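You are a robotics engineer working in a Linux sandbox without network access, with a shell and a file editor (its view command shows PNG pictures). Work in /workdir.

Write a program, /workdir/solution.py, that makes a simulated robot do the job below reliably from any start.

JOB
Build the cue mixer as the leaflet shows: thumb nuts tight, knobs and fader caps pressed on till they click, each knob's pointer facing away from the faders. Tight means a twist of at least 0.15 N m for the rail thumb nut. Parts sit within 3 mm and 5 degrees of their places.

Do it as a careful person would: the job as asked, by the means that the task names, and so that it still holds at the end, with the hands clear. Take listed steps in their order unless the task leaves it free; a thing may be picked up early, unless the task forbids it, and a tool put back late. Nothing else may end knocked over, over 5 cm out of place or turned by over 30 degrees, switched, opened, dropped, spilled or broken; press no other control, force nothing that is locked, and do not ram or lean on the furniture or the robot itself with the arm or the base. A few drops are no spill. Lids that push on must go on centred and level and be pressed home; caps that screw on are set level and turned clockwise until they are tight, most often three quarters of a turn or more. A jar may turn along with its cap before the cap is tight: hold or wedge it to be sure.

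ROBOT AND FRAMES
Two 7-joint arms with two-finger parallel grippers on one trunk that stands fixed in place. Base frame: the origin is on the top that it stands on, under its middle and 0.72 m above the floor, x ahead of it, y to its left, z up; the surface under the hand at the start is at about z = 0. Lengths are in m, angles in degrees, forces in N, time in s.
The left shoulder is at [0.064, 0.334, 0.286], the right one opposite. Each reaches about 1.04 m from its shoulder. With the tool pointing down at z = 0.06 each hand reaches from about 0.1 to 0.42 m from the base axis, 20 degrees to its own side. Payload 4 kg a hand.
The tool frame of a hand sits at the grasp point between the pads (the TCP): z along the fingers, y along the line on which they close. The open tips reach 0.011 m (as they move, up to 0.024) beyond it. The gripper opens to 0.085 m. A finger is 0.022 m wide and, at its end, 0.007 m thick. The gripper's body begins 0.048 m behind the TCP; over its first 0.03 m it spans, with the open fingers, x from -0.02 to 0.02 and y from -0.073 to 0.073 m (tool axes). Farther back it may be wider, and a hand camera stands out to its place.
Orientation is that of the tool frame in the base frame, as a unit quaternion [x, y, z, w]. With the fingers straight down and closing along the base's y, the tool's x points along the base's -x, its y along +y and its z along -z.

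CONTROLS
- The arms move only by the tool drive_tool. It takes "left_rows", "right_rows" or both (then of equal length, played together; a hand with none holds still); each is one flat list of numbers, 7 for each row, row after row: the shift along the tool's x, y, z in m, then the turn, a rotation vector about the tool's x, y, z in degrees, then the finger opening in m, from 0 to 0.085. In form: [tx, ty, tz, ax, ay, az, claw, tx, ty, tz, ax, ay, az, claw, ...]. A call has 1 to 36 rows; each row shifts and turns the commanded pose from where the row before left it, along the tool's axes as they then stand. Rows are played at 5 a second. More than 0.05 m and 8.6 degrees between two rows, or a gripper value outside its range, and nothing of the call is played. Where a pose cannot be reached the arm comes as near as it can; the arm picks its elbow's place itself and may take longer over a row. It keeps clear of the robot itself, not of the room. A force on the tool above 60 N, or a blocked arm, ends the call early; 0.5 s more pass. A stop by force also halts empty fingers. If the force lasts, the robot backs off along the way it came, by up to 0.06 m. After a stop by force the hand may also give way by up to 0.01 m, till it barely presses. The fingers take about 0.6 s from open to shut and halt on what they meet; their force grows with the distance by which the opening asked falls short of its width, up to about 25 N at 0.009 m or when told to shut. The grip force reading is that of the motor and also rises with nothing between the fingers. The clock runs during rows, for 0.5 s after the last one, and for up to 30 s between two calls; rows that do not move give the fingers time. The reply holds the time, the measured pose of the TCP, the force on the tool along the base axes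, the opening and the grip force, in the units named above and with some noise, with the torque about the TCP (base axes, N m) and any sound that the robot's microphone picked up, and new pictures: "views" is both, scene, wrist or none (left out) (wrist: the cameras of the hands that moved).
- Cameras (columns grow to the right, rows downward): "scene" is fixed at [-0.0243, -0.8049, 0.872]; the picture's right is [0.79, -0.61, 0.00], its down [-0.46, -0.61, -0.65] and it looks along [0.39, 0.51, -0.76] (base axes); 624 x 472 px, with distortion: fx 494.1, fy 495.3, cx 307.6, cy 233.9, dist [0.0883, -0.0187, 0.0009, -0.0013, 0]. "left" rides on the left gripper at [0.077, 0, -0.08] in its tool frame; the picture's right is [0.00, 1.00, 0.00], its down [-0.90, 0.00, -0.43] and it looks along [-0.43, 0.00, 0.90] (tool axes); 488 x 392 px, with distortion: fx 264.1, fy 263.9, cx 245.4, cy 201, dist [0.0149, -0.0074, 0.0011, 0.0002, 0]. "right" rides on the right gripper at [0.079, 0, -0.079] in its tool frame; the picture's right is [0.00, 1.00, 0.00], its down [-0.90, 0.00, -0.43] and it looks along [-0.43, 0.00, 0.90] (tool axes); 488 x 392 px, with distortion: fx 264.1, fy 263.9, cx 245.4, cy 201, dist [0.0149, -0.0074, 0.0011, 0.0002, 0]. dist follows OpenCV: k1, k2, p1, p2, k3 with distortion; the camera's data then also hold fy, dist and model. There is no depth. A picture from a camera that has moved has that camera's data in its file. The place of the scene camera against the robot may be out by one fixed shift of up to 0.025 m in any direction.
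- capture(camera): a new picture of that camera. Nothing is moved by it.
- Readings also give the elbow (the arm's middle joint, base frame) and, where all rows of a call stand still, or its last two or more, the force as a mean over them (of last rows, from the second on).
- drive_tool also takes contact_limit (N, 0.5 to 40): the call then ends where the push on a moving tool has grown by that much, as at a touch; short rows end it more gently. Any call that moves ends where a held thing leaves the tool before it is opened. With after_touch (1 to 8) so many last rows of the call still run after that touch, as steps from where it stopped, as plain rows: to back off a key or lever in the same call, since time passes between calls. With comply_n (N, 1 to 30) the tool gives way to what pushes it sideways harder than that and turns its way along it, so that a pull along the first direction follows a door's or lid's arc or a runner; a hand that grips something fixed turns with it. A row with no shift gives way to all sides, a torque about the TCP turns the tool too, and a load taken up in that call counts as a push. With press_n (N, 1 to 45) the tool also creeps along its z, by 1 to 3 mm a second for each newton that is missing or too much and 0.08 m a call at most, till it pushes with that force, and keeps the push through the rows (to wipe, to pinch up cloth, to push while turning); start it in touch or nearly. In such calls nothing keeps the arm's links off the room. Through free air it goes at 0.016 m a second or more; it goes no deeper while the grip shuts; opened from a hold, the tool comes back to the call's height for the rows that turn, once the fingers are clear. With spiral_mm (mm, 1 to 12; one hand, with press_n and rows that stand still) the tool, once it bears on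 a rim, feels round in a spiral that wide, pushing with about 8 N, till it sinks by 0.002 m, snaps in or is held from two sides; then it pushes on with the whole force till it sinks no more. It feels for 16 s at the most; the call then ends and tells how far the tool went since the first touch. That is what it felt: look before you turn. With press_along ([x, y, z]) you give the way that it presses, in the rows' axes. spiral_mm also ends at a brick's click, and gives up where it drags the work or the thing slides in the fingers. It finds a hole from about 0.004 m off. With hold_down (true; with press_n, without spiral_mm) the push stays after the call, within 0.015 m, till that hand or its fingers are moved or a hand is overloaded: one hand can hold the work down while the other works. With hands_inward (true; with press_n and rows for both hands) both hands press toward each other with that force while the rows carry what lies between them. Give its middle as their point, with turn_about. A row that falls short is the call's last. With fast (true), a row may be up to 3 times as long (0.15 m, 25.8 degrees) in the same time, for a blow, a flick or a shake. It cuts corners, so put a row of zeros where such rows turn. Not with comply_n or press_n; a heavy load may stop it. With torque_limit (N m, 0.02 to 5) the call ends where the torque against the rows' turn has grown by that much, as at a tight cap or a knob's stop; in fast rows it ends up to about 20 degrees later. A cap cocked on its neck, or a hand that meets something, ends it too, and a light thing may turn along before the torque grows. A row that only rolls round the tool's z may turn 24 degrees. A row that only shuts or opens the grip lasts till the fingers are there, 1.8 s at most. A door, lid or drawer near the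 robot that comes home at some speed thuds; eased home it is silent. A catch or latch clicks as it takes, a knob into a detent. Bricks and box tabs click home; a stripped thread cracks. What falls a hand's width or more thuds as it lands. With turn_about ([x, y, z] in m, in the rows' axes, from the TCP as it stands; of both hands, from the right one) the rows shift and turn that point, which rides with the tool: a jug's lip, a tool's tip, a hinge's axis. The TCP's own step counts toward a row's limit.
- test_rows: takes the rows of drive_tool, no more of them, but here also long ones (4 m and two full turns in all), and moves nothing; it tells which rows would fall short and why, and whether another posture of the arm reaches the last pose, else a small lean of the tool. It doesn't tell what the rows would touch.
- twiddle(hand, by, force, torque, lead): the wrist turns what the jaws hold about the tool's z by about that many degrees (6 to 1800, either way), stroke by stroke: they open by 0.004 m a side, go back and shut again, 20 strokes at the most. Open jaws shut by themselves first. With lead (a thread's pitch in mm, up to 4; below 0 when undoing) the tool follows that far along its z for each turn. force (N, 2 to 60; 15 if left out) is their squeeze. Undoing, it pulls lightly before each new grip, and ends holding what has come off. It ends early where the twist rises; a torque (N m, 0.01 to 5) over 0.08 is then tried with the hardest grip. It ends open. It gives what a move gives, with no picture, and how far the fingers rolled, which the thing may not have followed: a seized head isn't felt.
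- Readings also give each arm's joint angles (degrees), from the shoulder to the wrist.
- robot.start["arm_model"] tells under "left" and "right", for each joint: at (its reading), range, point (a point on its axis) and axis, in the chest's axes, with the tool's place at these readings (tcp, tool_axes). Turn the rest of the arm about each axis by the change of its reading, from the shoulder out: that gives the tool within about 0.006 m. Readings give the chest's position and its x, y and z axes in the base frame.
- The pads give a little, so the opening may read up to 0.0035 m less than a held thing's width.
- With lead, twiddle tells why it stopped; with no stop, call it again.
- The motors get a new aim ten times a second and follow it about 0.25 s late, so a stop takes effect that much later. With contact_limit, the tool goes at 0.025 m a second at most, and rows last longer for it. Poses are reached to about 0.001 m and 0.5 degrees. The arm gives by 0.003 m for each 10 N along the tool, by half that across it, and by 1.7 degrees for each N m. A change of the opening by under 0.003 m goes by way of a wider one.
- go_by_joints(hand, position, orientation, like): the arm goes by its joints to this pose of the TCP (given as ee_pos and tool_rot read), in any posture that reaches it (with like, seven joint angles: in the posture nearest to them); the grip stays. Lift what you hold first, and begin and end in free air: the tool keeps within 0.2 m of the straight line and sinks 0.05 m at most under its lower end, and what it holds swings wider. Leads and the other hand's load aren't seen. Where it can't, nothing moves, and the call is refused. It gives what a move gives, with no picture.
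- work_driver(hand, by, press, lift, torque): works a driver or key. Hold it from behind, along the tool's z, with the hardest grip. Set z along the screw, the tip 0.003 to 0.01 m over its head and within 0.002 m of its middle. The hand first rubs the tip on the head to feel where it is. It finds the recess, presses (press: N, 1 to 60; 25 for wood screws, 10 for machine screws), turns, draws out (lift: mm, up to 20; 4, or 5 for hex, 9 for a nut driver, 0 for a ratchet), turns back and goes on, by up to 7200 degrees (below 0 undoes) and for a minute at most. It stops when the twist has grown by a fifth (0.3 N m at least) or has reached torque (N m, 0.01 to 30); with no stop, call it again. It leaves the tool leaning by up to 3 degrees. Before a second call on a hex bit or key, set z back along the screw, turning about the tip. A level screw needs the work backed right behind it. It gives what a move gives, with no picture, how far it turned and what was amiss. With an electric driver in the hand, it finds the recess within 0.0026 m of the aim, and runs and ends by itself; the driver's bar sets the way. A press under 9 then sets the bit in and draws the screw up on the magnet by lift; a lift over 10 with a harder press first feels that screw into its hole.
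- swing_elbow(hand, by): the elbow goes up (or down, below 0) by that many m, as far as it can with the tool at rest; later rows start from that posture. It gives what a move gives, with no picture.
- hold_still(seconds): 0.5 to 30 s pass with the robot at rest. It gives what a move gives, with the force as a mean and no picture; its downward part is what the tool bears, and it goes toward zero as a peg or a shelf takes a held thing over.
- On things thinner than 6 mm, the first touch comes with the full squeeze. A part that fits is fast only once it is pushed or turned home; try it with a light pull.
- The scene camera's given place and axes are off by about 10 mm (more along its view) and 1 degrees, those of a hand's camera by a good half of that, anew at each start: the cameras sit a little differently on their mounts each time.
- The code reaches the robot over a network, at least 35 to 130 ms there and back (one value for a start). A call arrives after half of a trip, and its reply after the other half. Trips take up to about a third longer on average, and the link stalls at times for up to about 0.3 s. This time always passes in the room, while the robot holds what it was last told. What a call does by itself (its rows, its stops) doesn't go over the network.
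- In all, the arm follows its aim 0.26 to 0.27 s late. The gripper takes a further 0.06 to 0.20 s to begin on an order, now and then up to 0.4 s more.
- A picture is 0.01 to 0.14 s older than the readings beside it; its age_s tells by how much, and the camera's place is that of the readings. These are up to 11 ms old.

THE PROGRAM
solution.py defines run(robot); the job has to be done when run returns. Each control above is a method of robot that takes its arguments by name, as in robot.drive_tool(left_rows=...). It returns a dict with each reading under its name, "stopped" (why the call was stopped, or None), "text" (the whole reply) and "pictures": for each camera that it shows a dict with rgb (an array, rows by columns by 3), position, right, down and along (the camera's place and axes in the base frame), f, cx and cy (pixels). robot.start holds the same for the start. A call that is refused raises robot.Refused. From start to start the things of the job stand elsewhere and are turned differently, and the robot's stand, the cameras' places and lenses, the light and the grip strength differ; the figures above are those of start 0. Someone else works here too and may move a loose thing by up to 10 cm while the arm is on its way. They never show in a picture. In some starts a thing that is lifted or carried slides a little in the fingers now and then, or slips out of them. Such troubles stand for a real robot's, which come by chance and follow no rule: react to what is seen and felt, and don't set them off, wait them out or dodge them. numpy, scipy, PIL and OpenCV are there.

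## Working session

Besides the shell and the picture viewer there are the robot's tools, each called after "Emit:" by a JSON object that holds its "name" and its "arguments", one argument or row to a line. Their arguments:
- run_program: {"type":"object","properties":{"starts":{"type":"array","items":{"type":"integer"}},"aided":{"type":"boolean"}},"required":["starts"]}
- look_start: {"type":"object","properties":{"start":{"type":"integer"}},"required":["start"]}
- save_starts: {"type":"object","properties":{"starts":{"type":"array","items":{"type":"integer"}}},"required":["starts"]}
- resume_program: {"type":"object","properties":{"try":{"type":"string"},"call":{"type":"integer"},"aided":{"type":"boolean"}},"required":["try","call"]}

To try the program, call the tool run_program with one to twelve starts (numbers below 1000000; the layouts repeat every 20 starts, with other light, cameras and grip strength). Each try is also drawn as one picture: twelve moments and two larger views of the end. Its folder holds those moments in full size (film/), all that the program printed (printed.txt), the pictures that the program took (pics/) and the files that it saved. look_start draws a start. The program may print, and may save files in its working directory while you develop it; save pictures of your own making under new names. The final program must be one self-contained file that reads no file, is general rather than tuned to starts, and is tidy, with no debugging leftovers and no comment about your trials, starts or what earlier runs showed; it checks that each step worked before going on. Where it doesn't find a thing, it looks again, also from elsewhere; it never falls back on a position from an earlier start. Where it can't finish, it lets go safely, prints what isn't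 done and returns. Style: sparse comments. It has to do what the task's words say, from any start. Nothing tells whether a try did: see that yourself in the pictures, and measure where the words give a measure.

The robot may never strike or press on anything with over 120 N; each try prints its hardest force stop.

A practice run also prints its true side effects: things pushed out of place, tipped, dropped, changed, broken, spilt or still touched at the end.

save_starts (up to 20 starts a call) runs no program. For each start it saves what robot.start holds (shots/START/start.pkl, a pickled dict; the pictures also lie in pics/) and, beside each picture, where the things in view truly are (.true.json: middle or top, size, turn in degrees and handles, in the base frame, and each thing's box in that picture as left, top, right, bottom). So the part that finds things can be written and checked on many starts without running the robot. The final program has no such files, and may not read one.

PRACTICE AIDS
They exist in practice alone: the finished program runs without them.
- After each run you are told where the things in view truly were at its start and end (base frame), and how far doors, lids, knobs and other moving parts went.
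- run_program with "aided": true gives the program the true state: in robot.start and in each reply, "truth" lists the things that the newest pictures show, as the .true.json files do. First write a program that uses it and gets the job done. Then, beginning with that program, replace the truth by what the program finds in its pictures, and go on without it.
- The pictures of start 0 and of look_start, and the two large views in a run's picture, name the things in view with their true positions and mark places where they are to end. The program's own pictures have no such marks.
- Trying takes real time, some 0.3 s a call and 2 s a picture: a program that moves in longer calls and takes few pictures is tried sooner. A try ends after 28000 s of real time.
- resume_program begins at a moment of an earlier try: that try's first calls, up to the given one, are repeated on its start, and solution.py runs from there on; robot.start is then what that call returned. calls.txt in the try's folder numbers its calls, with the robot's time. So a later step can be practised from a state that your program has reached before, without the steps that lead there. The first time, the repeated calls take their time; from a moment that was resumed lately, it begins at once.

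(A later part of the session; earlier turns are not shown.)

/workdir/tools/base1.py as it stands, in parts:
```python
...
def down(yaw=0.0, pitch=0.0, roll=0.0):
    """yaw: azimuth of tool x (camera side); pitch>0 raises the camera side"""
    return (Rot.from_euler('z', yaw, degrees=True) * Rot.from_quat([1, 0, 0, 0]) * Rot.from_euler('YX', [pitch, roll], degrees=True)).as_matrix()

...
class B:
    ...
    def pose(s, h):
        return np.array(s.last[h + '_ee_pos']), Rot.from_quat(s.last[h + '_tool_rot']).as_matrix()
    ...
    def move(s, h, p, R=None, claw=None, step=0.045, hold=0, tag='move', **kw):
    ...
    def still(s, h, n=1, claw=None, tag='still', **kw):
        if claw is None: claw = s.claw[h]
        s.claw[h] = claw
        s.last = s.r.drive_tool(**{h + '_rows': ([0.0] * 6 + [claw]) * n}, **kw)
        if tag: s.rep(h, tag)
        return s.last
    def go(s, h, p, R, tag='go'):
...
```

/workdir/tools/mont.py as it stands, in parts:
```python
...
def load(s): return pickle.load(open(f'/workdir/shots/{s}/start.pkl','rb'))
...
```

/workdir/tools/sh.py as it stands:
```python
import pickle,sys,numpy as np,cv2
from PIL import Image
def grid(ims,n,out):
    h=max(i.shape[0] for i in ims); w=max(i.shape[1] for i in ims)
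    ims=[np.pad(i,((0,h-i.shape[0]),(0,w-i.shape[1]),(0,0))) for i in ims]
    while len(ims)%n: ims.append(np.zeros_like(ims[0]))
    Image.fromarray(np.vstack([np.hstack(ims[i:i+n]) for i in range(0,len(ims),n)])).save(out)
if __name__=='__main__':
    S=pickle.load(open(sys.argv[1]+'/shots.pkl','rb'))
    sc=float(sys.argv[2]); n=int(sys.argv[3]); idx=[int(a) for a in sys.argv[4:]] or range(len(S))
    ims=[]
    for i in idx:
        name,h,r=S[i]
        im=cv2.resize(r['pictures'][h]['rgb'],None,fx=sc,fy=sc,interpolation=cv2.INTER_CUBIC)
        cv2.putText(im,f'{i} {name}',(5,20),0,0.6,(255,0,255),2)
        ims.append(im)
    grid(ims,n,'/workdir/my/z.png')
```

Emit:
{"name": "run_program", "arguments": {
  "starts": [15]
}}

```text
start 15: the program ran to its end; ended at 40 s after 25 calls; force stops 0; side effects: none; picture: runs/005_start15/film.png
truly, at the start (base frame, m): mixer frame middle [0.264, -0.089, 0.03], turned -15.0 degrees; vocal strip middle [0.383, 0.195, 0.031], turned -99.0 degrees; guitar strip middle [0.365, 0.414, 0.027], turned -141.0 degrees; drum strip middle [0.553, -0.045, 0.022], turned -14.0 degrees; master strip middle [0.35, 0.273, 0.031], turned -101.0 degrees; clamp rail middle [0.434, -0.405, 0.021], turned -90.0 degrees; clamp rail middle [0.474, -0.405, 0.021], turned -90.0 degrees; rail thumb nut middle [0.406, -0.593, 0.008], turned -71.0 degrees; rail thumb nut middle [0.274, -0.561, 0.008], turned -63.0 degrees; rail thumb nut middle [0.188, -0.417, 0.008], turned -16.0 degrees; rail thumb nut middle [0.292, -0.449, 0.017], turned 148.0 degrees; vocal knob middle [0.462, -0.143, 0.009], turned 39.0 degrees; guitar knob middle [0.541, -0.188, 0.009], turned 102.0 degrees; drum knob middle [0.234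, -0.251, 0.009], turned -79.0 degrees; vocal knob middle [0.161, -0.252, 0.009], turned 89.0 degrees; guitar knob middle [0.262, -0.49, 0.018], turned -137.0 degrees
truly, at the end (base frame, m): mixer frame middle [0.264, -0.089, 0.03], turned -15.0 degrees; vocal strip middle [0.383, 0.195, 0.031], turned -99.0 degrees; guitar strip middle [0.365, 0.414, 0.027], turned -141.0 degrees; drum strip middle [0.553, -0.045, 0.022], turned -14.0 degrees; master strip middle [0.35, 0.273, 0.031], turned -101.0 degrees; clamp rail middle [0.434, -0.405, 0.021], turned -90.0 degrees; clamp rail middle [0.474, -0.405, 0.021], turned -90.0 degrees; rail thumb nut middle [0.406, -0.593, 0.008], turned -71.0 degrees; rail thumb nut middle [0.274, -0.561, 0.008], turned -63.0 degrees; rail thumb nut middle [0.188, -0.417, 0.008], turned -16.0 degrees; rail thumb nut middle [0.292, -0.449, 0.017], turned 148.0 degrees; vocal knob middle [0.462, -0.143, 0.009], turned 39.0 degrees; guitar knob middle [0.541, -0.188, 0.009], turned 102.0 degrees; drum knob middle [0.234, -0.251, 0.009], turned -79.0 degrees; vocal knob middle [0.161, -0.252, 0.009], turned 89.0 degrees; guitar knob middle [0.262, -0.49, 0.018], turned -137.0 degrees
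[go] t=17.9 real=9.0 [ 0.3001 -0.1085  0.1302] err [ 0.1     0.1057 -0.4345] [ 0.3  -0.1   0.27] F=[-0.1, -0.5, -0.1] T=[-0.04, 0.0, 0.01] o=0.0851 g=0.0  
      dq [ 0.1  0.2  0.4 -0.3 -0.1  0.4  0.3]
[1. 0. 0.] [ 0.3 -0.3  0.1] [ 0.  -0.7  0. ] [-0.   -0.   -0.02]
[2. 0. 0.] [ 0.3 -0.1 -0.1] [ 0.2 -0.1 -0.3] [ 0.   -0.01 -0.02]
[1. 0. 0.] [-0.2  0.1 -0.2] [-0.4  0.2 -0.2] [ 0.03 -0.02  0.  ]
[0. 0. 0.] [-0.4 -0.2 -0.3] [-0.7 -0.4 -0.1] [ 0.03 -0.02  0.01]
[-1.  0.  0.] [-0.4  0.3 -0.2] [-0.4  0.2 -0.2] [ 0.   -0.02 -0.01]
[-0.7  0.   0. ] [-1.3 -0.8  0.8] [-1.4 -0.8  0.7] [ 0.01 -0.02 -0.03]
[-0.4  0.   0. ] [ 0.  -0.2  0.8] [-0.1 -0.3  0.7] [-0.02  0.01 -0.  ]
[-0.4  1.   0. ] [-0.8  0.5  0.8] [-0.9  0.1  0.6] [-0.   -0.01  0.01]
[-0.4  2.   0. ] [-0.8 -0.6  0.8] [-0.9 -1.   0.5] [-0.   -0.01 -0.  ]
[-0.4  1.   0. ] [ 0.4 -0.2  0.6] [-0.  -0.2  0.4] [ 0.01 -0.03  0.  ]
[-0.4  0.   0. ] [-0.2  0.   0.6] [-0.6 -0.4  0.5] [ 0.01 -0.01 -0.02]
[-0.4  0.   1. ] [-0.2  0.  -0.4] [-0.6 -0.4 -0.5] [ 0.01 -0.01 -0.02]
[-0.4  0.   2. ] [-0.3 -0.2  0.6] [-0.6 -0.3  0.4] [ 0.02 -0.04 -0.01]
[-0.4  0.   1. ] [-0.7 -0.2  0.3] [-0.5 -0.2  0.4] [ 0.   -0.   -0.01]
[-0.4  0.   0. ] [-0.2 -0.1 -0.6] [-0.5 -0.1 -0.8] [-0.    0.   -0.03]
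[-0.4  0.  20. ] [ 0.  -1.   0.5] [-0.2 -0.8  0.2] [ 0.04 -0.06 -0.  ]
[-0.4  0.   0. ] [-1.2  0.1  1.2] [-1.   0.2  1.2] [-0.02  0.02 -0.02]
[19.6  0.   0. ] [0.1 1.3 0.1] [-0.1  1.5  0.2] [ 0.01  0.02 -0.01]
[-0.4  0.   0. ] [0.5 0.4 0.9] [0.1 0.4 0.8] [ 0.02 -0.03  0.02]
[-0.4 20.   0. ] [0.5 0.1 0.7] [ 0.3 -0.1  0.5] [-0.04  0.01 -0.02]
[-0.4  0.   0. ] [ 0. -1.  2.] [-0.4 -1.2  1.8] [ 0.06 -0.02 -0.02]
[-0.4  0.   0. ] [ 0.  -0.8  1.8] [-0.4 -1.   1.5] [ 0.    0.   -0.01]
```

```bash
cd /workdir; python3 - <<'E'
import pickle,numpy as np,cv2
from scipy.spatial.transform import Rotation as Rot
np.set_printoptions(precision=2,suppress=True,linewidth=200)
S=pickle.load(open('runs/005_start15/shots.pkl','rb'))
h='right'
g=[cv2.cvtColor(d['pictures'][h]['rgb'],cv2.COLOR_RGB2GRAY) for n,_,d in S]
m=np.zeros_like(g[0]); m[10:230,20:-20]=1
p0=cv2.goodFeaturesToTrack(g[0],40,0.03,8,mask=m)
def cam(d):
    pic=d['pictures'][h]; return pic['position'],np.array([pic['right'],pic['down'],pic['along']]).T
c0,R0=cam(S[0][2]); e0=np.array(S[0][2][h+'_ee_pos'])
ray=np.c_[(p0[:,0]-[245.4,201])/264,np.ones(len(p0))]@R0.T
X=c0+ray*((0.025-c0[2])/ray[:,2])[:,None]
def pj(c,R): Y=(X-c)@R; return Y[:,:2]/Y[:,2:]*264+[245.4,201]
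A=[]
for (n,_,d),gi in zip(S,g):
    p1,st,er=cv2.calcOpticalFlowPyrLK(g[0],gi,p0,None,winSize=(15,15))
    c,R=cam(d); e=np.array(d[h+'_ee_pos'])
    if np.linalg.norm(e-e0)>0.01: continue
    A.append(np.r_[np.median(p1[:,0]-pj(c,R),0),np.median(p1[:,0]-pj(c0+e-e0,R0),0)]);print(A[-1])
print(np.std(A,0))
E
cat tools/base1.py > solution.py; cat >> solution.py <<'E'

def run(robot):
    b = B(robot)
    h='right'
    b.go('left', [0.2, 0.65, 0.35], down(60), tag='')
    b.go(h,[0.3,-0.1,0.25],down(90))
    p,R=b.pose(h)
    def series(tag,ds,n=1,**kw):
        cum=np.zeros(3); e0=b.pose(h)[0]; E=[]
        for d in ds:
            cum+=d
            b.last=robot.drive_tool(right_rows=([float(x) for x in R.T@np.array(d)/1000/n]+[0,0,0,0.085])*n+[0]*6+[0.085],**kw)
            E.append((b.pose(h)[0]-e0)*1000-cum)
        E=np.array(E); print(tag,'std',E.std(0).round(2),'diffstd',np.diff(E,axis=0).std(0).round(2)); print(E.T.round(1))
    series('1mm',[(1,0,0),(-1,0,0)]*15)
    series('.05mm',[(.05,0,0)]*12)
    series('.15mm',[(.15,0,0)]*12)
    series('.4mm in 10',[(.4,0,0)]*12,10)
    series('z',[(0,0,-5)]*12,5)
    series('z cl',[(0,0,-5)]*10,5,contact_limit=5)
    for i in range(3):
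        b.move(h,[0.3,-0.1,0.25])
        b.still(h,3,press_n=5)
        b.still(h,3,press_n=5)
        b.still(h,1)
E
```

```text
[ 0.01 -0.    0.01 -0.  ]
[ 0.01 -0.    0.01 -0.  ]
[ 0.14  0.39  0.51 -0.2 ]
[-0.03 -0.02  0.02 -0.04]
[-0.13 -0.15  0.07  0.15]
[-0.02 -0.    0.4  -0.13]
[ 0.2   0.13  0.05 -0.02]
[-0.15  0.2  -0.11  0.26]
[ 0.12  0.11  0.35 -0.17]
[ 0.05  0.46  0.12 -0.19]
[-0.11  0.52 -0.04 -0.04]
[0.11 0.04 0.5  0.04]
[-0.11  0.38  0.38 -0.17]
[-0.19  0.46  0.29 -0.15]
[-0.03  0.38  0.17  0.27]
[ 0.17  0.15 -0.09  0.15]
[ 0.01  0.03  0.42 -0.01]
[ 0.58 -0.14  0.4  -0.11]
[-0.28 -0.2   0.1  -0.08]
[0.03 0.11 0.45 0.07]
[-0.05  0.13  0.49 -0.22]
[0.17 0.21 0.21 0.14]
```

Emit:
{"name": "run_program", "arguments": {
  "starts": [15],
  "aided": true
}}

```text
start 15: the program ran to its end; ended at 154 s after 102 calls; force stops 0; side effects: none; picture: runs/006_start15/film.png
truly, at the start (base frame, m): mixer frame middle [0.264, -0.089, 0.03], turned -15.0 degrees; vocal strip middle [0.383, 0.195, 0.031], turned -99.0 degrees; guitar strip middle [0.365, 0.414, 0.027], turned -141.0 degrees; drum strip middle [0.553, -0.045, 0.022], turned -14.0 degrees; master strip middle [0.35, 0.273, 0.031], turned -101.0 degrees; clamp rail middle [0.434, -0.405, 0.021], turned -90.0 degrees; clamp rail middle [0.474, -0.405, 0.021], turned -90.0 degrees; rail thumb nut middle [0.406, -0.593, 0.008], turned -71.0 degrees; rail thumb nut middle [0.274, -0.561, 0.008], turned -63.0 degrees; rail thumb nut middle [0.188, -0.417, 0.008], turned -16.0 degrees; rail thumb nut middle [0.292, -0.449, 0.017], turned 148.0 degrees; vocal knob middle [0.462, -0.143, 0.009], turned 39.0 degrees; guitar knob middle [0.541, -0.188, 0.009], turned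 102.0 degrees; drum knob middle [0.234, -0.251, 0.009], turned -79.0 degrees; vocal knob middle [0.161, -0.252, 0.009], turned 89.0 degrees; guitar knob middle [0.262, -0.49, 0.018], turned -137.0 degrees
truly, at the end (base frame, m): mixer frame middle [0.264, -0.089, 0.03], turned -15.0 degrees; vocal strip middle [0.383, 0.195, 0.031], turned -99.0 degrees; guitar strip middle [0.365, 0.414, 0.027], turned -141.0 degrees; drum strip middle [0.553, -0.045, 0.022], turned -14.0 degrees; master strip middle [0.35, 0.273, 0.031], turned -101.0 degrees; clamp rail middle [0.434, -0.405, 0.021], turned -90.0 degrees; clamp rail middle [0.474, -0.405, 0.021], turned -90.0 degrees; rail thumb nut middle [0.406, -0.593, 0.008], turned -71.0 degrees; rail thumb nut middle [0.274, -0.561, 0.008], turned -63.0 degrees; rail thumb nut middle [0.188, -0.417, 0.008], turned -16.0 degrees; rail thumb nut middle [0.292, -0.449, 0.017], turned 148.0 degrees; vocal knob middle [0.462, -0.143, 0.009], turned 39.0 degrees; guitar knob middle [0.541, -0.188, 0.009], turned 102.0 degrees; drum knob middle [0.234, -0.251, 0.009], turned -79.0 degrees; vocal knob middle [0.161, -0.252, 0.009], turned 89.0 degrees; guitar knob middle [0.262, -0.49, 0.018], turned -137.0 degrees
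 -0.5 -0.6]
 [-0.1 -0.1 -0.1 -0.1 -0.1 -0.1 -0.1 -0.1 -0.1 -0.1 -0.1 -0.1]
 [ 0.   0.   0.   0.   0.   0.   0.   0.   0.   0.   0.   0. ]]
.15mm std [0.3  0.09 0.38] diffstd [0.31 0.09 0.32]
[[-0.2 -0.3 -0.4 -0.6 -0.7 -0.8 -1.  -0.6 -0.8  0.1 -0.1 -0.3]
 [ 0.   0.   0.   0.  -0.1 -0.1 -0.1  0.1  0.  -0.2 -0.2 -0.2]
 [ 0.   0.   0.   0.   1.   0.9  1.   0.7  0.7  0.6  0.5  0.5]]
.4mm in 10 std [1.38 0.   0.  ] diffstd [0.04 0.   0.  ]
[[-0.4 -0.8 -1.2 -1.6 -2.  -2.4 -2.8 -3.2 -3.5 -4.  -4.4 -4.8]
 [ 0.   0.   0.   0.   0.   0.   0.   0.   0.   0.   0.   0. ]
 [ 0.   0.   0.   0.   0.   0.   0.   0.   0.   0.   0.   0. ]]
z std [0.35 0.49 0.34] diffstd [0.37 0.61 0.55]
[[ 0.3  0.4  0.5  0.3  0.4  0.7  0.4 -0.1 -0.3  0.1  0.3 -0.6]
 [-0.2  0.1 -0.2 -0.7  0.7  0.8  1.  -0.2 -0.3  0.   0.   0.4]
 [-0.5 -0.7 -0.5 -0.4 -0.9  0.  -0.3 -0.8 -0.4 -0.6 -0.1 -1.3]]
z cl std [0.22 0.37 0.35] diffstd [0.36 0.43 0.45]
[[ 1.   0.7  0.8  1.1  0.4  0.7  0.5  0.5  1.   0.7]
 [ 0.2  0.   0.1  0.2 -0.4 -0.3 -0.2 -0.7  0.1  0.7]
 [ 0.4  0.7  1.   0.7  1.1  1.7  0.7  0.5  0.7  0.8]]
[move] t=142.7 real=63.8 [ 0.2999 -0.0995  0.2499] err [-0.1  0.5 -0.1] [-0.08  0.08  0.  ] F=[0.2, 0.0, 0.5] T=[0.02, 0.01, 0.02] o=0.0851 g=0.0  
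[still] t=143.8 real=0.6 [ 0.2998 -0.0995  0.2432]  F=[-1.1, 0.2, 0.5] T=[-0.03, -0.02, 0.01] o=0.0851 g=0.1  
[still] t=145.0 real=0.6 [ 0.3001 -0.0994  0.2366]  F=[-0.1, 0.7, -0.4] T=[-0.06, 0.02, 0.01] o=0.0851 g=0.0  
[still] t=145.8 real=0.4 [ 0.3001 -0.0993  0.237 ]  F=[0.7, -0.1, 0.2] T=[-0.03, 0.02, -0.02] o=0.0851 g=0.1  
[move] t=146.5 real=0.7 [ 0.3003 -0.0994  0.2498] err [ 0.3  0.6 -0.2] [0. 0. 0.] F=[0.0, 0.5, -0.2] T=[-0.01, 0.01, 0.04] o=0.0851 g=0.0  
[still] t=147.7 real=0.5 [ 0.2997 -0.1     0.2434]  F=[-0.2, 0.0, 0.5] T=[-0.01, 0.01, -0.01] o=0.0851 g=0.2  
[still] t=148.9 real=0.5 [ 0.3001 -0.0994  0.2374]  F=[-0.6, -0.6, 0.4] T=[0.0, -0.01, 0.01] o=0.0851 g=0.0  
[still] t=149.7 real=0.4 [ 0.3001 -0.0993  0.2375]  F=[0.2, 0.8, -0.9] T=[-0.04, 0.0, -0.01] o=0.0851 g=0.0  
[move] t=150.5 real=0.4 [ 0.2994 -0.1007  0.25  ] err [-0.6 -0.7  0. ] [0. 0. 0.] F=[0.2, 0.6, -0.7] T=[-0.01, 0.03, 0.0] o=0.0851 g=0.1  
[still] t=151.7 real=0.5 [ 0.2992 -0.101   0.2436]  F=[-0.1, -0.7, 0.0] T=[0.0, 0.01, 0.01] o=0.0851 g=0.1  
[still] t=152.8 real=0.5 [ 0.2997 -0.1004  0.2368]  F=[-0.7, -0.6, -0.1] T=[-0.02, -0.01, 0.01] o=0.0851 g=0.1  
[still] t=153.6 real=0.4 [ 0.2997 -0.1004  0.237 ]  F=[-0.3, 0.2, 0.9] T=[0.0, -0.02, -0.04] o=0.0851 g=0.1
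```

```bash
cd /workdir; head -8 runs/006_start15/printed.txt | cut -c1-200; python3 - <<'E'
import sys; sys.path.insert(0,'tools')
from sh import *
S=pickle.load(open('runs/004_start15/shots.pkl','rb'))
def cr(i,x0,y0,x1,y1,s):
    n,h,r=S[i]; return cv2.resize(r['pictures'][h]['rgb'][y0:y1,x0:x1],None,fx=s,fy=s,interpolation=cv2.INTER_CUBIC)
grid([(255*(cr(9,0,0,488,340,3.5)/255.)**0.8).astype(np.uint8)],1,'my/z.png')
E
```

```text
[go] t=16.7 real=7.6 [ 0.3001 -0.1     0.2501] err [0.1 0.  0.1] [-0.16  0.    0.16] F=[-0.1, -0.5, -0.1] T=[-0.04, 0.0, 0.01] o=0.0851 g=0.0  
      dq [-4.9  0.2 -5.4 -0.2  0.9  0.1 -0.9]
1mm std [0.45 0.39 0.32] diffstd [0.6  0.5  0.39]
[[ 0.   0.3  0.1  0.1 -0.8 -0.7 -0.7 -1.  -0.7 -0.9 -0.5  0.5 -0.5  0.5 -0.5  0.5 -0.5 -0.5 -0.1  0.4 -0.6 -0.2  0.4 -0.3 -0.5  0.2  0.  -0.1 -0.2 -0.7]
 [-0.4  0.  -0.5  0.1  0.1  0.6  0.1 -0.5  0.2 -0.3  0.   0.   0.   0.   0.   0.   0.   0.5  0.7 -0.1  0.  -1.2 -0.4 -0.7  0.2 -0.2  0.1  0.7  0.3  0. ]
 [ 0.2  0.1  0.1 -0.1 -0.1 -0.1 -0.1 -0.1 -0.4 -0.2 -0.5 -0.4 -0.4 -0.4 -0.4 -0.4 -0.4 -0.2 -0.4 -0.3 -0.3  0.5  0.4  0.6 -0.7  0.5  0.1 -0.1  0.   0. ]]
.05mm std [0.17 0.   0.  ] diffstd [0. 0. 0.]
[[-0.  -0.1 -0.2 -0.2 -0.2 -0.3 -0.4 -0.4 -0.4 -0.5 -0.5 -0.6]
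```

View /workdir/my/z.png

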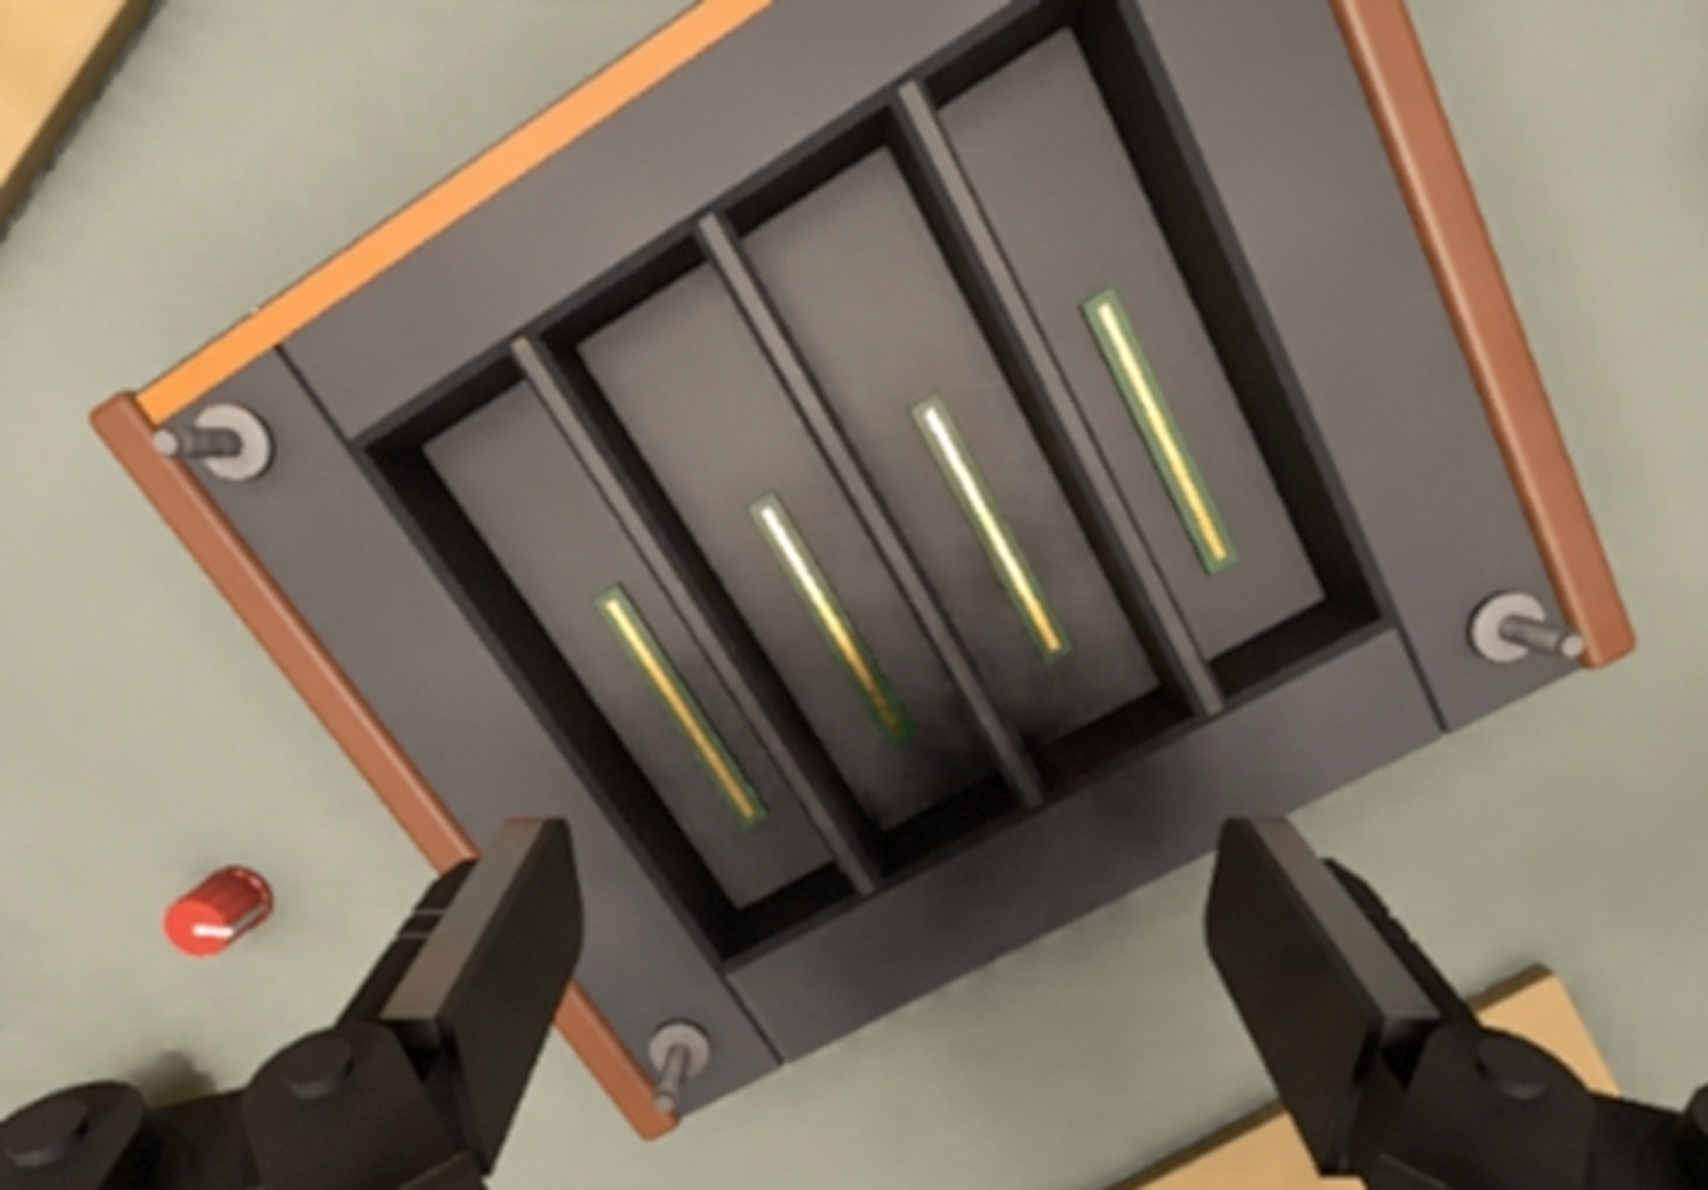

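```bash
cd /workdir; cat > tools/ba.py <<'E'
import pickle,numpy as np,cv2,sys
from scipy.spatial.transform import Rotation as Rot
from scipy.optimize import least_squares
from PIL import Image
np.set_printoptions(precision=3,suppress=True,linewidth=200)
class V:
    def __init__(s,h,d):
        p=d['pictures'][h]; s.h=h; s.rgb=p['rgb']; s.c0=np.array(p['position']); s.R0=Rot.from_matrix(np.array([p['right'],p['down'],p['along']]).T).as_matrix()
        s.K=np.array([[p['f'],0,p['cx']],[0,p['fy'],p['cy']],[0,0,1]]); s.D=np.array(p['dist'],float); s.d=d; s.set(np.zeros(6))
    def set(s,x):
        s.c=s.c0+s.R0@x[:3]; s.R=s.R0@Rot.from_rotvec(x[3:6]).as_matrix()
    def und(s,uv): return np.c_[cv2.undistortPoints(np.array(uv,float).reshape(-1,1,2),s.K,s.D)[:,0],np.ones(len(uv))]
    def proj(s,X):
        Y=(X-s.c)@s.R; x=Y[...,0]/Y[...,2]; y=Y[...,1]/Y[...,2]; r=x*x+y*y; k1,k2,p1,p2,_=s.D
        g=1+k1*r+k2*r*r
        return np.stack([s.K[0,0]*(x*g+2*p1*x*y+p2*(r+2*x*x))+s.K[0,2],s.K[1,1]*(y*g+p1*(r+2*y*y)+2*p2*x*y)+s.K[1,2]],-1)
    def ortho(s,o,ax,ay,xs,ys):
        X=o+xs[None,:,None]*ax+ys[:,None,None]*ay
        return cv2.remap(s.rgb,s.proj(X).astype(np.float32),None,cv2.INTER_CUBIC)
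def sift_cal(vs):
    sf=cv2.SIFT_create(contrastThreshold=0.02,enable_precise_upscale=True)
    F=[]
    for v in vs:
        m=np.zeros(v.rgb.shape[:2],np.uint8); m[:225]=255; m[:340,180:320]=255
        k,d=sf.detectAndCompute(cv2.cvtColor(v.rgb,cv2.COLOR_RGB2GRAY),m); F.append((v.und([a.pt for a in k]),d))
    M=[]
    for i in range(len(vs)):
        for j in range(i):
            mm=[a for a,b in cv2.BFMatcher().knnMatch(F[i][1],F[j][1],2) if a.distance<0.75*b.distance]
            if mm: M.append((i,j,F[i][0][[a.queryIdx for a in mm]],F[j][0][[a.trainIdx for a in mm]]))
    def res(x):
        for v in vs: v.set(x[:6] if v.h=='left' else x[6:])
        out=[]
        for i,j,a,b in M:
            a=a@vs[i].R.T; b=b@vs[j].R.T; t=vs[j].c-vs[i].c; n=np.cross(t,a); n/=np.linalg.norm(n,axis=1)[:,None]
            out.append((n*b).sum(1)/np.linalg.norm(b,axis=1)*264)
        return np.concatenate(out+[x*20])
    x=np.zeros(12)
    for f in (10,3,1,0.4): x=least_squares(res,x,loss='cauchy',f_scale=f,x_scale=0.01).x
    r=res(x); print('inl',(abs(r)<1).sum(),len(r),np.median(abs(r[abs(r)<1])))
    for y in (x[:6],x[6:]): print(y[:3]*1000,np.degrees(y[3:]))
    return x
def ticks(im,xs,ys,step=0.01):
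    im=im.copy()
    for g in np.arange(-.3,.3,step):
        i=np.argmin(abs(xs-g))
        if 0<i<len(xs)-1: im[::6,i]=(0,255,255); cv2.putText(im,f'{g*1000:.0f}',(i-10,12),0,0.35,(255,0,255),1)
        i=np.argmin(abs(ys-g))
        if 0<i<len(ys)-1: im[i,::6]=(0,255,255); cv2.putText(im,f'{g*1000:.0f}',(0,i+4),0,0.35,(255,0,255),1)
    return im
E
python3 - <<'E'
import sys; sys.path.insert(0,'tools')
from ba import *
S=pickle.load(open('runs/004_start15/shots.pkl','rb'))
vs=[V(h,d) for n,h,d in S]
x=sift_cal(vs); np.save('my/cal15.npy',x)
R=Rot.from_euler('z',-15,degrees=True).as_matrix()
xs=np.arange(-.14,.14,.0002); ys=np.arange(.115,-.115,-.0002)
for z in np.arange(0.026,0.04,0.001):
    st=np.array([v.ortho(np.array([.264,-.089,z]),R[:,0],R[:,1],xs[::3],ys[::3]) for v in vs]).astype(float)
    m=np.median(st,0); print(round(z,3),np.mean(np.diff(m,axis=0)**2).round(2),end='; ')
st=np.array([v.ortho(np.array([.264,-.089,0.032]),R[:,0],R[:,1],xs,ys) for v in vs])
Image.fromarray(ticks(np.median(st,0).astype(np.uint8),xs,ys)).save('my/z.png')
E
```

```text
inl 1967 12483 0.4511752537494713
[-6.557  8.075 -9.46 ] [-0.534  0.072  1.367]
[-5.583  6.609 -3.328] [1.739 1.893 1.174]
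0.026 12.65; 0.027 12.71; 0.028 12.83; 0.029 12.81; 0.03 12.97; 0.031 13.09; 0.032 13.24; 0.033 13.48; 0.034 13.58; 0.035 13.87; 0.036 14.16; 0.037 14.49; 0.038 14.81; 0.039 14.93; 0.04 14.89; 
```

View /workdir/my/z.png

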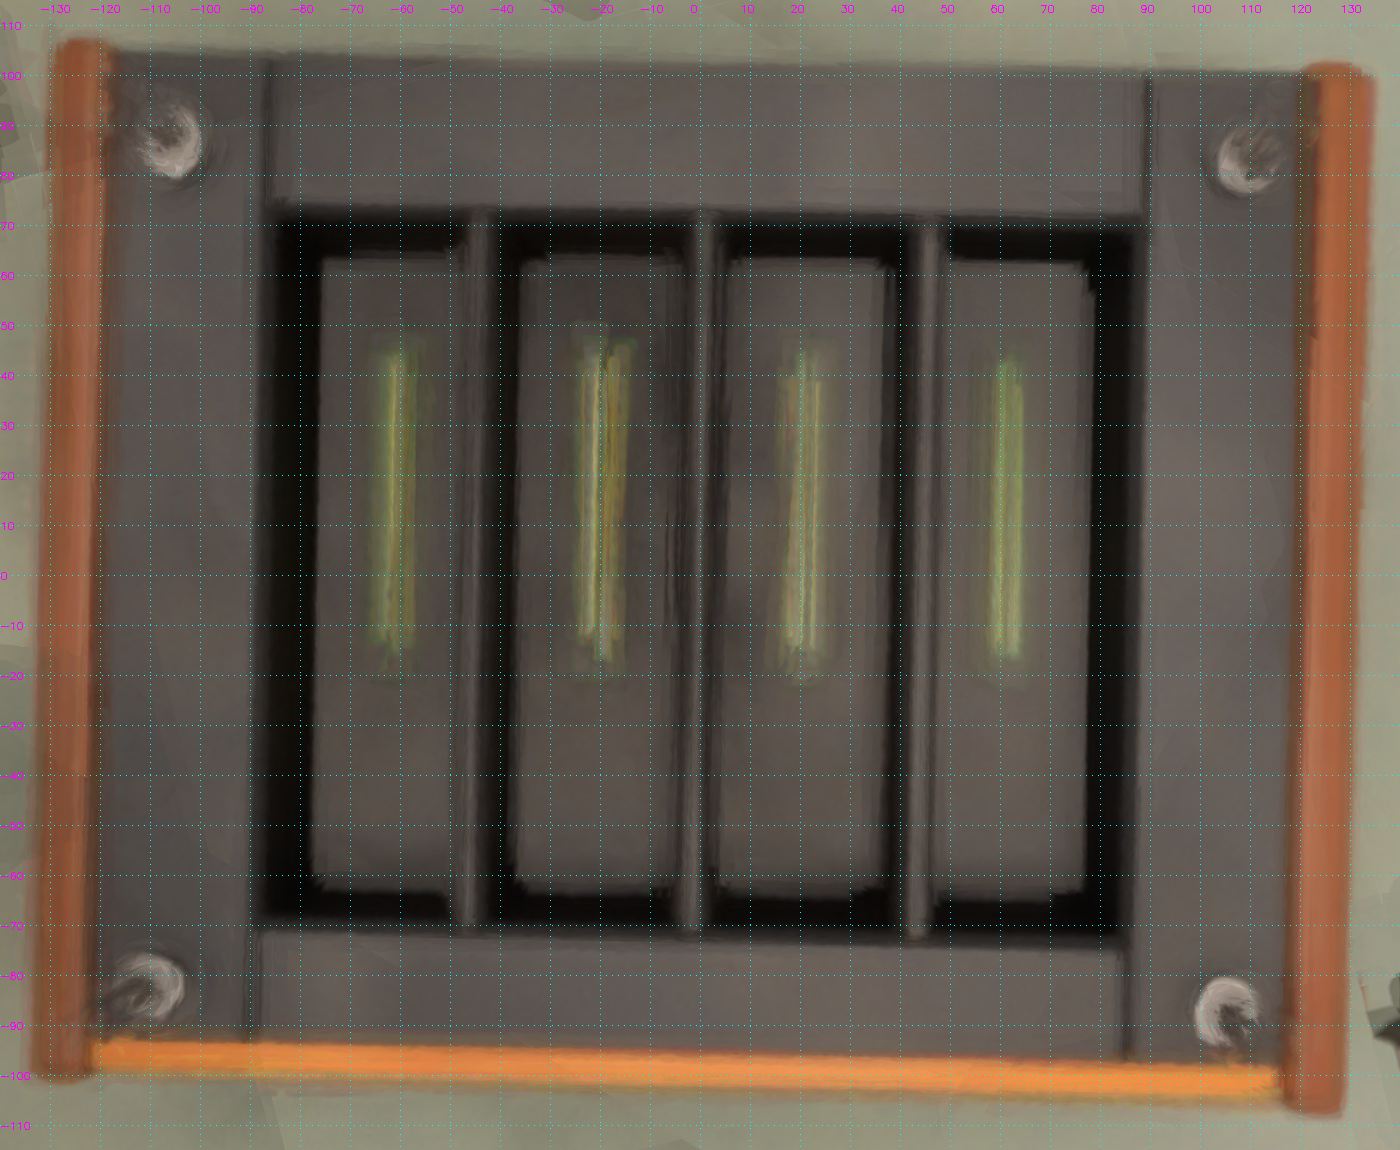

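```bash
cd /workdir; cat > tools/ef.py <<'E'
from ba import *
from scipy import ndimage as ndi
LUM=np.array([1,1,1.])/3; RED=np.array([1,-.5,-.5]); 
def seg(a,b,n,w,ridge=0,step=0.005,name=''):
    a=np.array(a,float);b=np.array(b,float); k=step if isinstance(step,int) else 20
    t=(np.arange(k)+.5)/k
    return dict(X=a+t[:,None]*(b-a),T=np.tile((b-a)/np.linalg.norm(b-a),(k,1)),N=np.tile(np.array(n,float),(k,1)),W=np.tile(w,(k,1)),r=np.full(k,ridge),name=np.array([name]*k))
def circ(c,r,w,k=12,name=''):
    a=np.arange(k)*2*np.pi/k; N=np.c_[np.cos(a),np.sin(a),0*a]
    return dict(X=np.array(c)+r*N,T=np.c_[-np.sin(a),np.cos(a),0*a],N=N,W=np.tile(w,(k,1)),r=np.zeros(k),name=np.array([name]*k))
def cat(L): return {k:np.concatenate([l[k] for l in L]) for k in L[0]}
def fingermask(v):
    m=np.zeros(v.rgb.shape[:2],bool); m[4:222,4:-4]=1; m[4:340,180:315]=1
    return m
def measure(v,E,R,p,w,thr=3,mask=None):
    X=E['X']@R.T+p; u=v.proj(X); t=v.proj(X+1e-4*E['T']@R.T)-u; n=np.c_[-t[:,1],t[:,0]]; n/=np.linalg.norm(n,axis=1)[:,None]
    n*=np.sign(((v.proj(X+1e-4*E['N']@R.T)-u)*n).sum(1))[:,None]
    s=np.arange(-w-3,w+3.01,.25)
    P=cv2.remap(v.rgb.astype(np.float32),(u[:,None]+s[None,:,None]*n[:,None]).astype(np.float32),None,cv2.INTER_CUBIC)
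    f=(P*E['W'][:,None]).sum(2)
    g=ndi.gaussian_filter1d(f,2.4,axis=1,order=1)*4; g2=-ndi.gaussian_filter1d(f-f.mean(1)[:,None],4.5,axis=1,order=2)*30
    ga=np.linalg.norm(ndi.gaussian_filter1d(P,2.4,axis=1,order=1),axis=2)*4/1.7
    g=np.where((abs(E['W']).sum(1)==0)[:,None],ga,g)
    g=np.where(E['r'][:,None]>0,g2,g)[:,12:-12]; s=s[12:-12]
    k=g.argmax(1); okk=(k>0)&(k<len(s)-1); k=np.clip(k,1,len(s)-2); i=np.arange(len(k))
    a,b,c=g[i,k-1],g[i,k],g[i,k+1]; d=s[k]+.125*(a-c)/np.minimum(a-2*b+c,-1e-9)
    m=fingermask(v) if mask is None else mask; ui=np.clip(u.round().astype(int),0,[487,391])
    okk&=(b>thr)&m[ui[:,1],ui[:,0]]
    return np.nonzero(okk)[0],(u+d[:,None]*n)[okk],n[okk]
def frame(g):
    L=[]; z=g['zd']
    for s in (-1,1):
        L+=[seg([s*g['bx'],-.065,z],[s*g['bx'],.065,z],[s,0,0],LUM,name='bx'),seg([-.08,s*g['by'],z],[.08,s*g['by'],z],[0,s,0],LUM,name='by'),
            seg([s*g['ci'],-.07,g['ciz']],[s*g['ci'],.07,g['ciz']],[s,0,0],RED,name='ci'),seg([s*g['co'],-.09,g['coz']],[s*g['co'],.09,g['coz']],[s,0,0],-RED,name='co')]
        for t in (-1,1):
            L+=[circ([s*g['sx'],t*g['sy'],g['wz']],g['wr'],-LUM,name='w'),seg([s*g['seam'],t*.074,g['seamz']],[s*g['seam'],t*.09,g['seamz']],[1,0,0],-LUM,1,6,name='seam')]
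    L+=[seg([-.1,g['back'],g['backz']],[.1,g['back'],g['backz']],[0,1,0],LUM,name='back'),seg([-.1,g['oi'],g['oz']],[.1,g['oi'],g['oz']],[0,-1,0],RED,name='oi'),seg([-.1,g['oo'],g['oz']],[.1,g['oo'],g['oz']],[0,1,0],RED,name='oo')]
    for k in (-1.5,-.5,.5,1.5): L.append(seg([k*g['pitch'],-.012,g['cz']],[k*g['pitch'],.043,g['cz']],[1,0,0],np.array([1,0,0.]),1,12,name='con'))
    return cat(L)
G0=dict(zd=.0375,bx=.086,by=.0705,ci=.118,ciz=.038,co=.128,coz=.038,sx=.106,sy=.083,wz=.038,wr=.007,seam=.0865,seamz=.0375,back=.1,backz=.0375,oi=-.093,oo=-.099,oz=.038,pitch=.044,cz=.008)
def draw(v,X,sc=3,pts=None):
    im=cv2.resize(v.rgb,None,fx=sc,fy=sc,interpolation=cv2.INTER_CUBIC)
    for u in v.proj(X): cv2.circle(im,tuple(((u+.5)*sc-.5).round().astype(int).tolist()),1,(0,255,255),-1)
    if pts is not None:
        for u in pts: cv2.circle(im,tuple(((u+.5)*sc-.5).round().astype(int).tolist()),1,(255,0,255),-1)
    return im
E
cat > tools/fitframe.py <<'E'
import sys; sys.path.insert(0,'tools')
from ef import *
S=pickle.load(open('runs/004_start15/shots.pkl','rb'))
vs=[V(h,d) for n,h,d in S]
keys=list(G0); g0=np.array([G0[k] for k in keys])
x=np.r_[np.load('my/cal15.npy'),.264,-.089,np.radians(-16),g0]
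def un(x):
    for v in vs: v.set(x[:6] if v.h=='left' else x[6:12])
    return frame(dict(zip(keys,x[15:]))),Rot.from_euler('z',x[14]).as_matrix(),np.r_[x[12:14],0]
for w,pw in ((8,1e5),(6,1e5),(4,1e4),(3,1e2),(2,1e1),(2,1e1)):
    E,R,p=un(x); M=[measure(v,E,R,p,w) for v in vs]
    def res(x,split=False):
        E,R,p=un(x); X=E['X']@R.T+p
        r=[((v.proj(X[i])-u)*n).sum(1) for v,(i,u,n) in zip(vs,M)]
        return r if split else np.concatenate(r+[(x[15:]-g0)*min(pw,200)]*int(max(1,pw/1000)))
    x=least_squares(res,x,loss='cauchy',f_scale=w/6,x_scale=0.001,max_nfev=15).x
    r=res(x); print(w,len(r),np.median(abs(r)))
for y in (x[:6],x[6:12]): print(y[:3]*1000,np.degrees(y[3:]))
print(x[12:14]*1000,np.degrees(x[14]),{k:float(round(a*1000,2)) for k,a in zip(keys,x[15:])})
rs=res(x,True); nm=np.concatenate([E['name'][m[0]] for m in M]); r=np.concatenate(rs)
for k in np.unique(nm): print(k,(nm==k).sum(),np.median(abs(r[nm==k])).round(3))
print([float(np.median(abs(a)).round(2)) for a in rs])
np.save('my/cal15.npy',x[:12]); E,R,p=un(x)
# per-view pose
for v,(i,u,n) in zip(vs,M):
    X=E['X'][i]@R.T+p; x0=x[:6] if v.h=='left' else x[6:12]; v.set(x0); c0=v.c; R0=v.R
    def f(y): v.set(x0+y); return ((v.proj(X)-u)*n).sum(1)
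    y=least_squares(f,np.zeros(6),loss='cauchy',f_scale=.3,x_scale=.001).x
    med=np.median(abs(f(y)))
    e=np.array(v.d[v.h+'_ee_pos'])
    print(v.h,y[:3]*1000,np.degrees(y[3:]),med.round(2),' tcp in fitted cam',1000*v.R.T@(e-v.c),' in given',1000*R0.T@(e-c0))
E
python3 tools/fitframe.py
```

```text
8 7964 0.4118880493127906
6 8087 0.39396038059297167
4 6264 0.40730049256905887
3 6064 0.30848008645404484
2 5885 0.20909838429787259
2 5631 0.18567683704249457
[-4.367  9.288 -9.994] [-0.371 -0.005 -0.263]
[ 4.506  1.689 -5.617] [ 0.666  0.209 -0.775]
[263.452 -88.691] -14.656195096728423 {'zd': 38.82, 'bx': 86.44, 'by': 71.4, 'ci': 116.47, 'ciz': 38.76, 'co': 127.46, 'coz': 39.47, 'sx': 104.13, 'sy': 82.12, 'wz': 41.6, 'wr': 7.19, 'seam': 85.62, 'seamz': 38.72, 'back': 100.21, 'backz': 38.21, 'oi': -92.74, 'oo': -99.12, 'oz': 39.42, 'pitch': 44.08, 'cz': 12.15}
back 292 0.224
bx 715 0.172
by 782 0.199
ci 581 0.187
co 524 0.179
con 969 0.157
oi 368 0.194
oo 343 0.187
seam 418 0.171
w 619 0.241
[0.1, 0.12, 0.1, 0.08, 0.08, 0.17, 0.09, 0.08, 0.09, 0.28, 0.17, 0.42, 0.2, 0.58, 0.61, 1.41, 1.62, 0.7, 1.35, 0.18, 0.48]
left [ 0.064 -0.123 -0.1  ] [-0.018  0.005 -0.002] 0.07  tcp in fitted cam [  4.592  26.923 115.751]  in given [  4.668  26.838 115.641]
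left [0.704 0.456 0.138] [ 0.097 -0.112 -0.006] 0.08  tcp in fitted cam [  4.34   26.713 115.969]  in given [  4.818  26.974 116.164]
left [0.056 0.309 0.085] [ 0.046  0.005 -0.014] 0.07  tcp in fitted cam [  4.542  27.618 116.161]  in given [  4.614  27.832 116.269]
left [1.449 0.516 0.149] [ 0.077 -0.236 -0.025] 0.07  tcp in fitted cam [  3.555  27.611 115.779]  in given [  4.537  27.975 115.983]
left [0.031 0.126 0.161] [ 0.04  -0.007 -0.031] 0.07  tcp in fitted cam [  3.405  27.158 115.928]  in given [  3.437  27.199 116.11 ]
left [0.579 1.396 0.166] [ 0.194 -0.1   -0.041] 0.08  tcp in fitted cam [  3.177  26.882 115.768]  in given [  3.568  27.885 116.038]
left [-0.423  0.4    0.012] [0.078 0.094 0.005] 0.07  tcp in fitted cam [  4.105  26.085 115.476]  in given [  3.867  26.326 115.519]
left [0.64  0.568 0.228] [ 0.11  -0.108 -0.02 ] 0.07  tcp in fitted cam [  3.494  26.12  115.777]  in given [  3.923  26.465 116.065]
left [ 0.421 -0.02  -0.057] [ 0.013 -0.095 -0.03 ] 0.06  tcp in fitted cam [  4.695  27.442 115.988]  in given [  4.94   27.395 115.945]
left [0.006 0.536 0.083] [ 0.08  -0.042 -0.021] 0.06  tcp in fitted cam [  3.397  26.923 115.458]  in given [  3.327  27.296 115.584]
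left [ 0.367 -0.18   0.051] [-0.    -0.082 -0.022] 0.07  tcp in fitted cam [  4.364  26.634 115.737]  in given [  4.577  26.453 115.793]
right [-1.726 -2.186 -0.38 ] [-0.571  0.269  0.279] 0.07  tcp in fitted cam [ -4.437  37.27  110.255]  in given [ -5.801  36.137 109.537]
right [-0.813 -2.147 -1.012] [-0.426  0.107  0.238] 0.07  tcp in fitted cam [ -4.982  36.688 110.226]  in given [ -5.713  35.319 108.969]
right [-1.723 -3.671 -1.259] [-0.52   0.275  0.241] 0.06  tcp in fitted cam [ -4.735  37.613 110.556]  in given [ -6.037  34.891 109.009]
right [-0.473 -4.414 -1.165] [-0.48   0.055  0.236] 0.07  tcp in fitted cam [ -5.91   37.785 110.193]  in given [ -6.375  34.251 108.763]
right [ 0.138 -3.756 -1.089] [-0.508  0.316  0.248] 0.08  tcp in fitted cam [ -5.706  37.225 110.387]  in given [ -5.07   34.418 109.036]
right [ 1.614 -3.959 -0.934] [-0.394  0.048  0.23 ] 0.06  tcp in fitted cam [ -6.746  37.057 110.178]  in given [ -5.135  33.842 109.043]
right [ 0.062 -1.374 -0.303] [-0.418  0.307  0.291] 0.09  tcp in fitted cam [ -5.329  36.249 109.803]  in given [ -4.846  35.652 109.275]
right [ 0.891 -2.184 -1.025] [-0.423  0.15   0.248] 0.06  tcp in fitted cam [ -5.79   36.359 110.285]  in given [ -4.739  34.967 109.031]
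right [-1.719 -3.133 -0.787] [-0.511  0.189  0.239] 0.06  tcp in fitted cam [ -4.639  37.409 110.311]  in given [ -6.11   35.211 109.23 ]
right [-0.479 -2.182 -0.535] [-0.545  0.221  0.272] 0.08  tcp in fitted cam [ -4.841  36.619 109.869]  in given [ -5.044  35.449 109.021]
```

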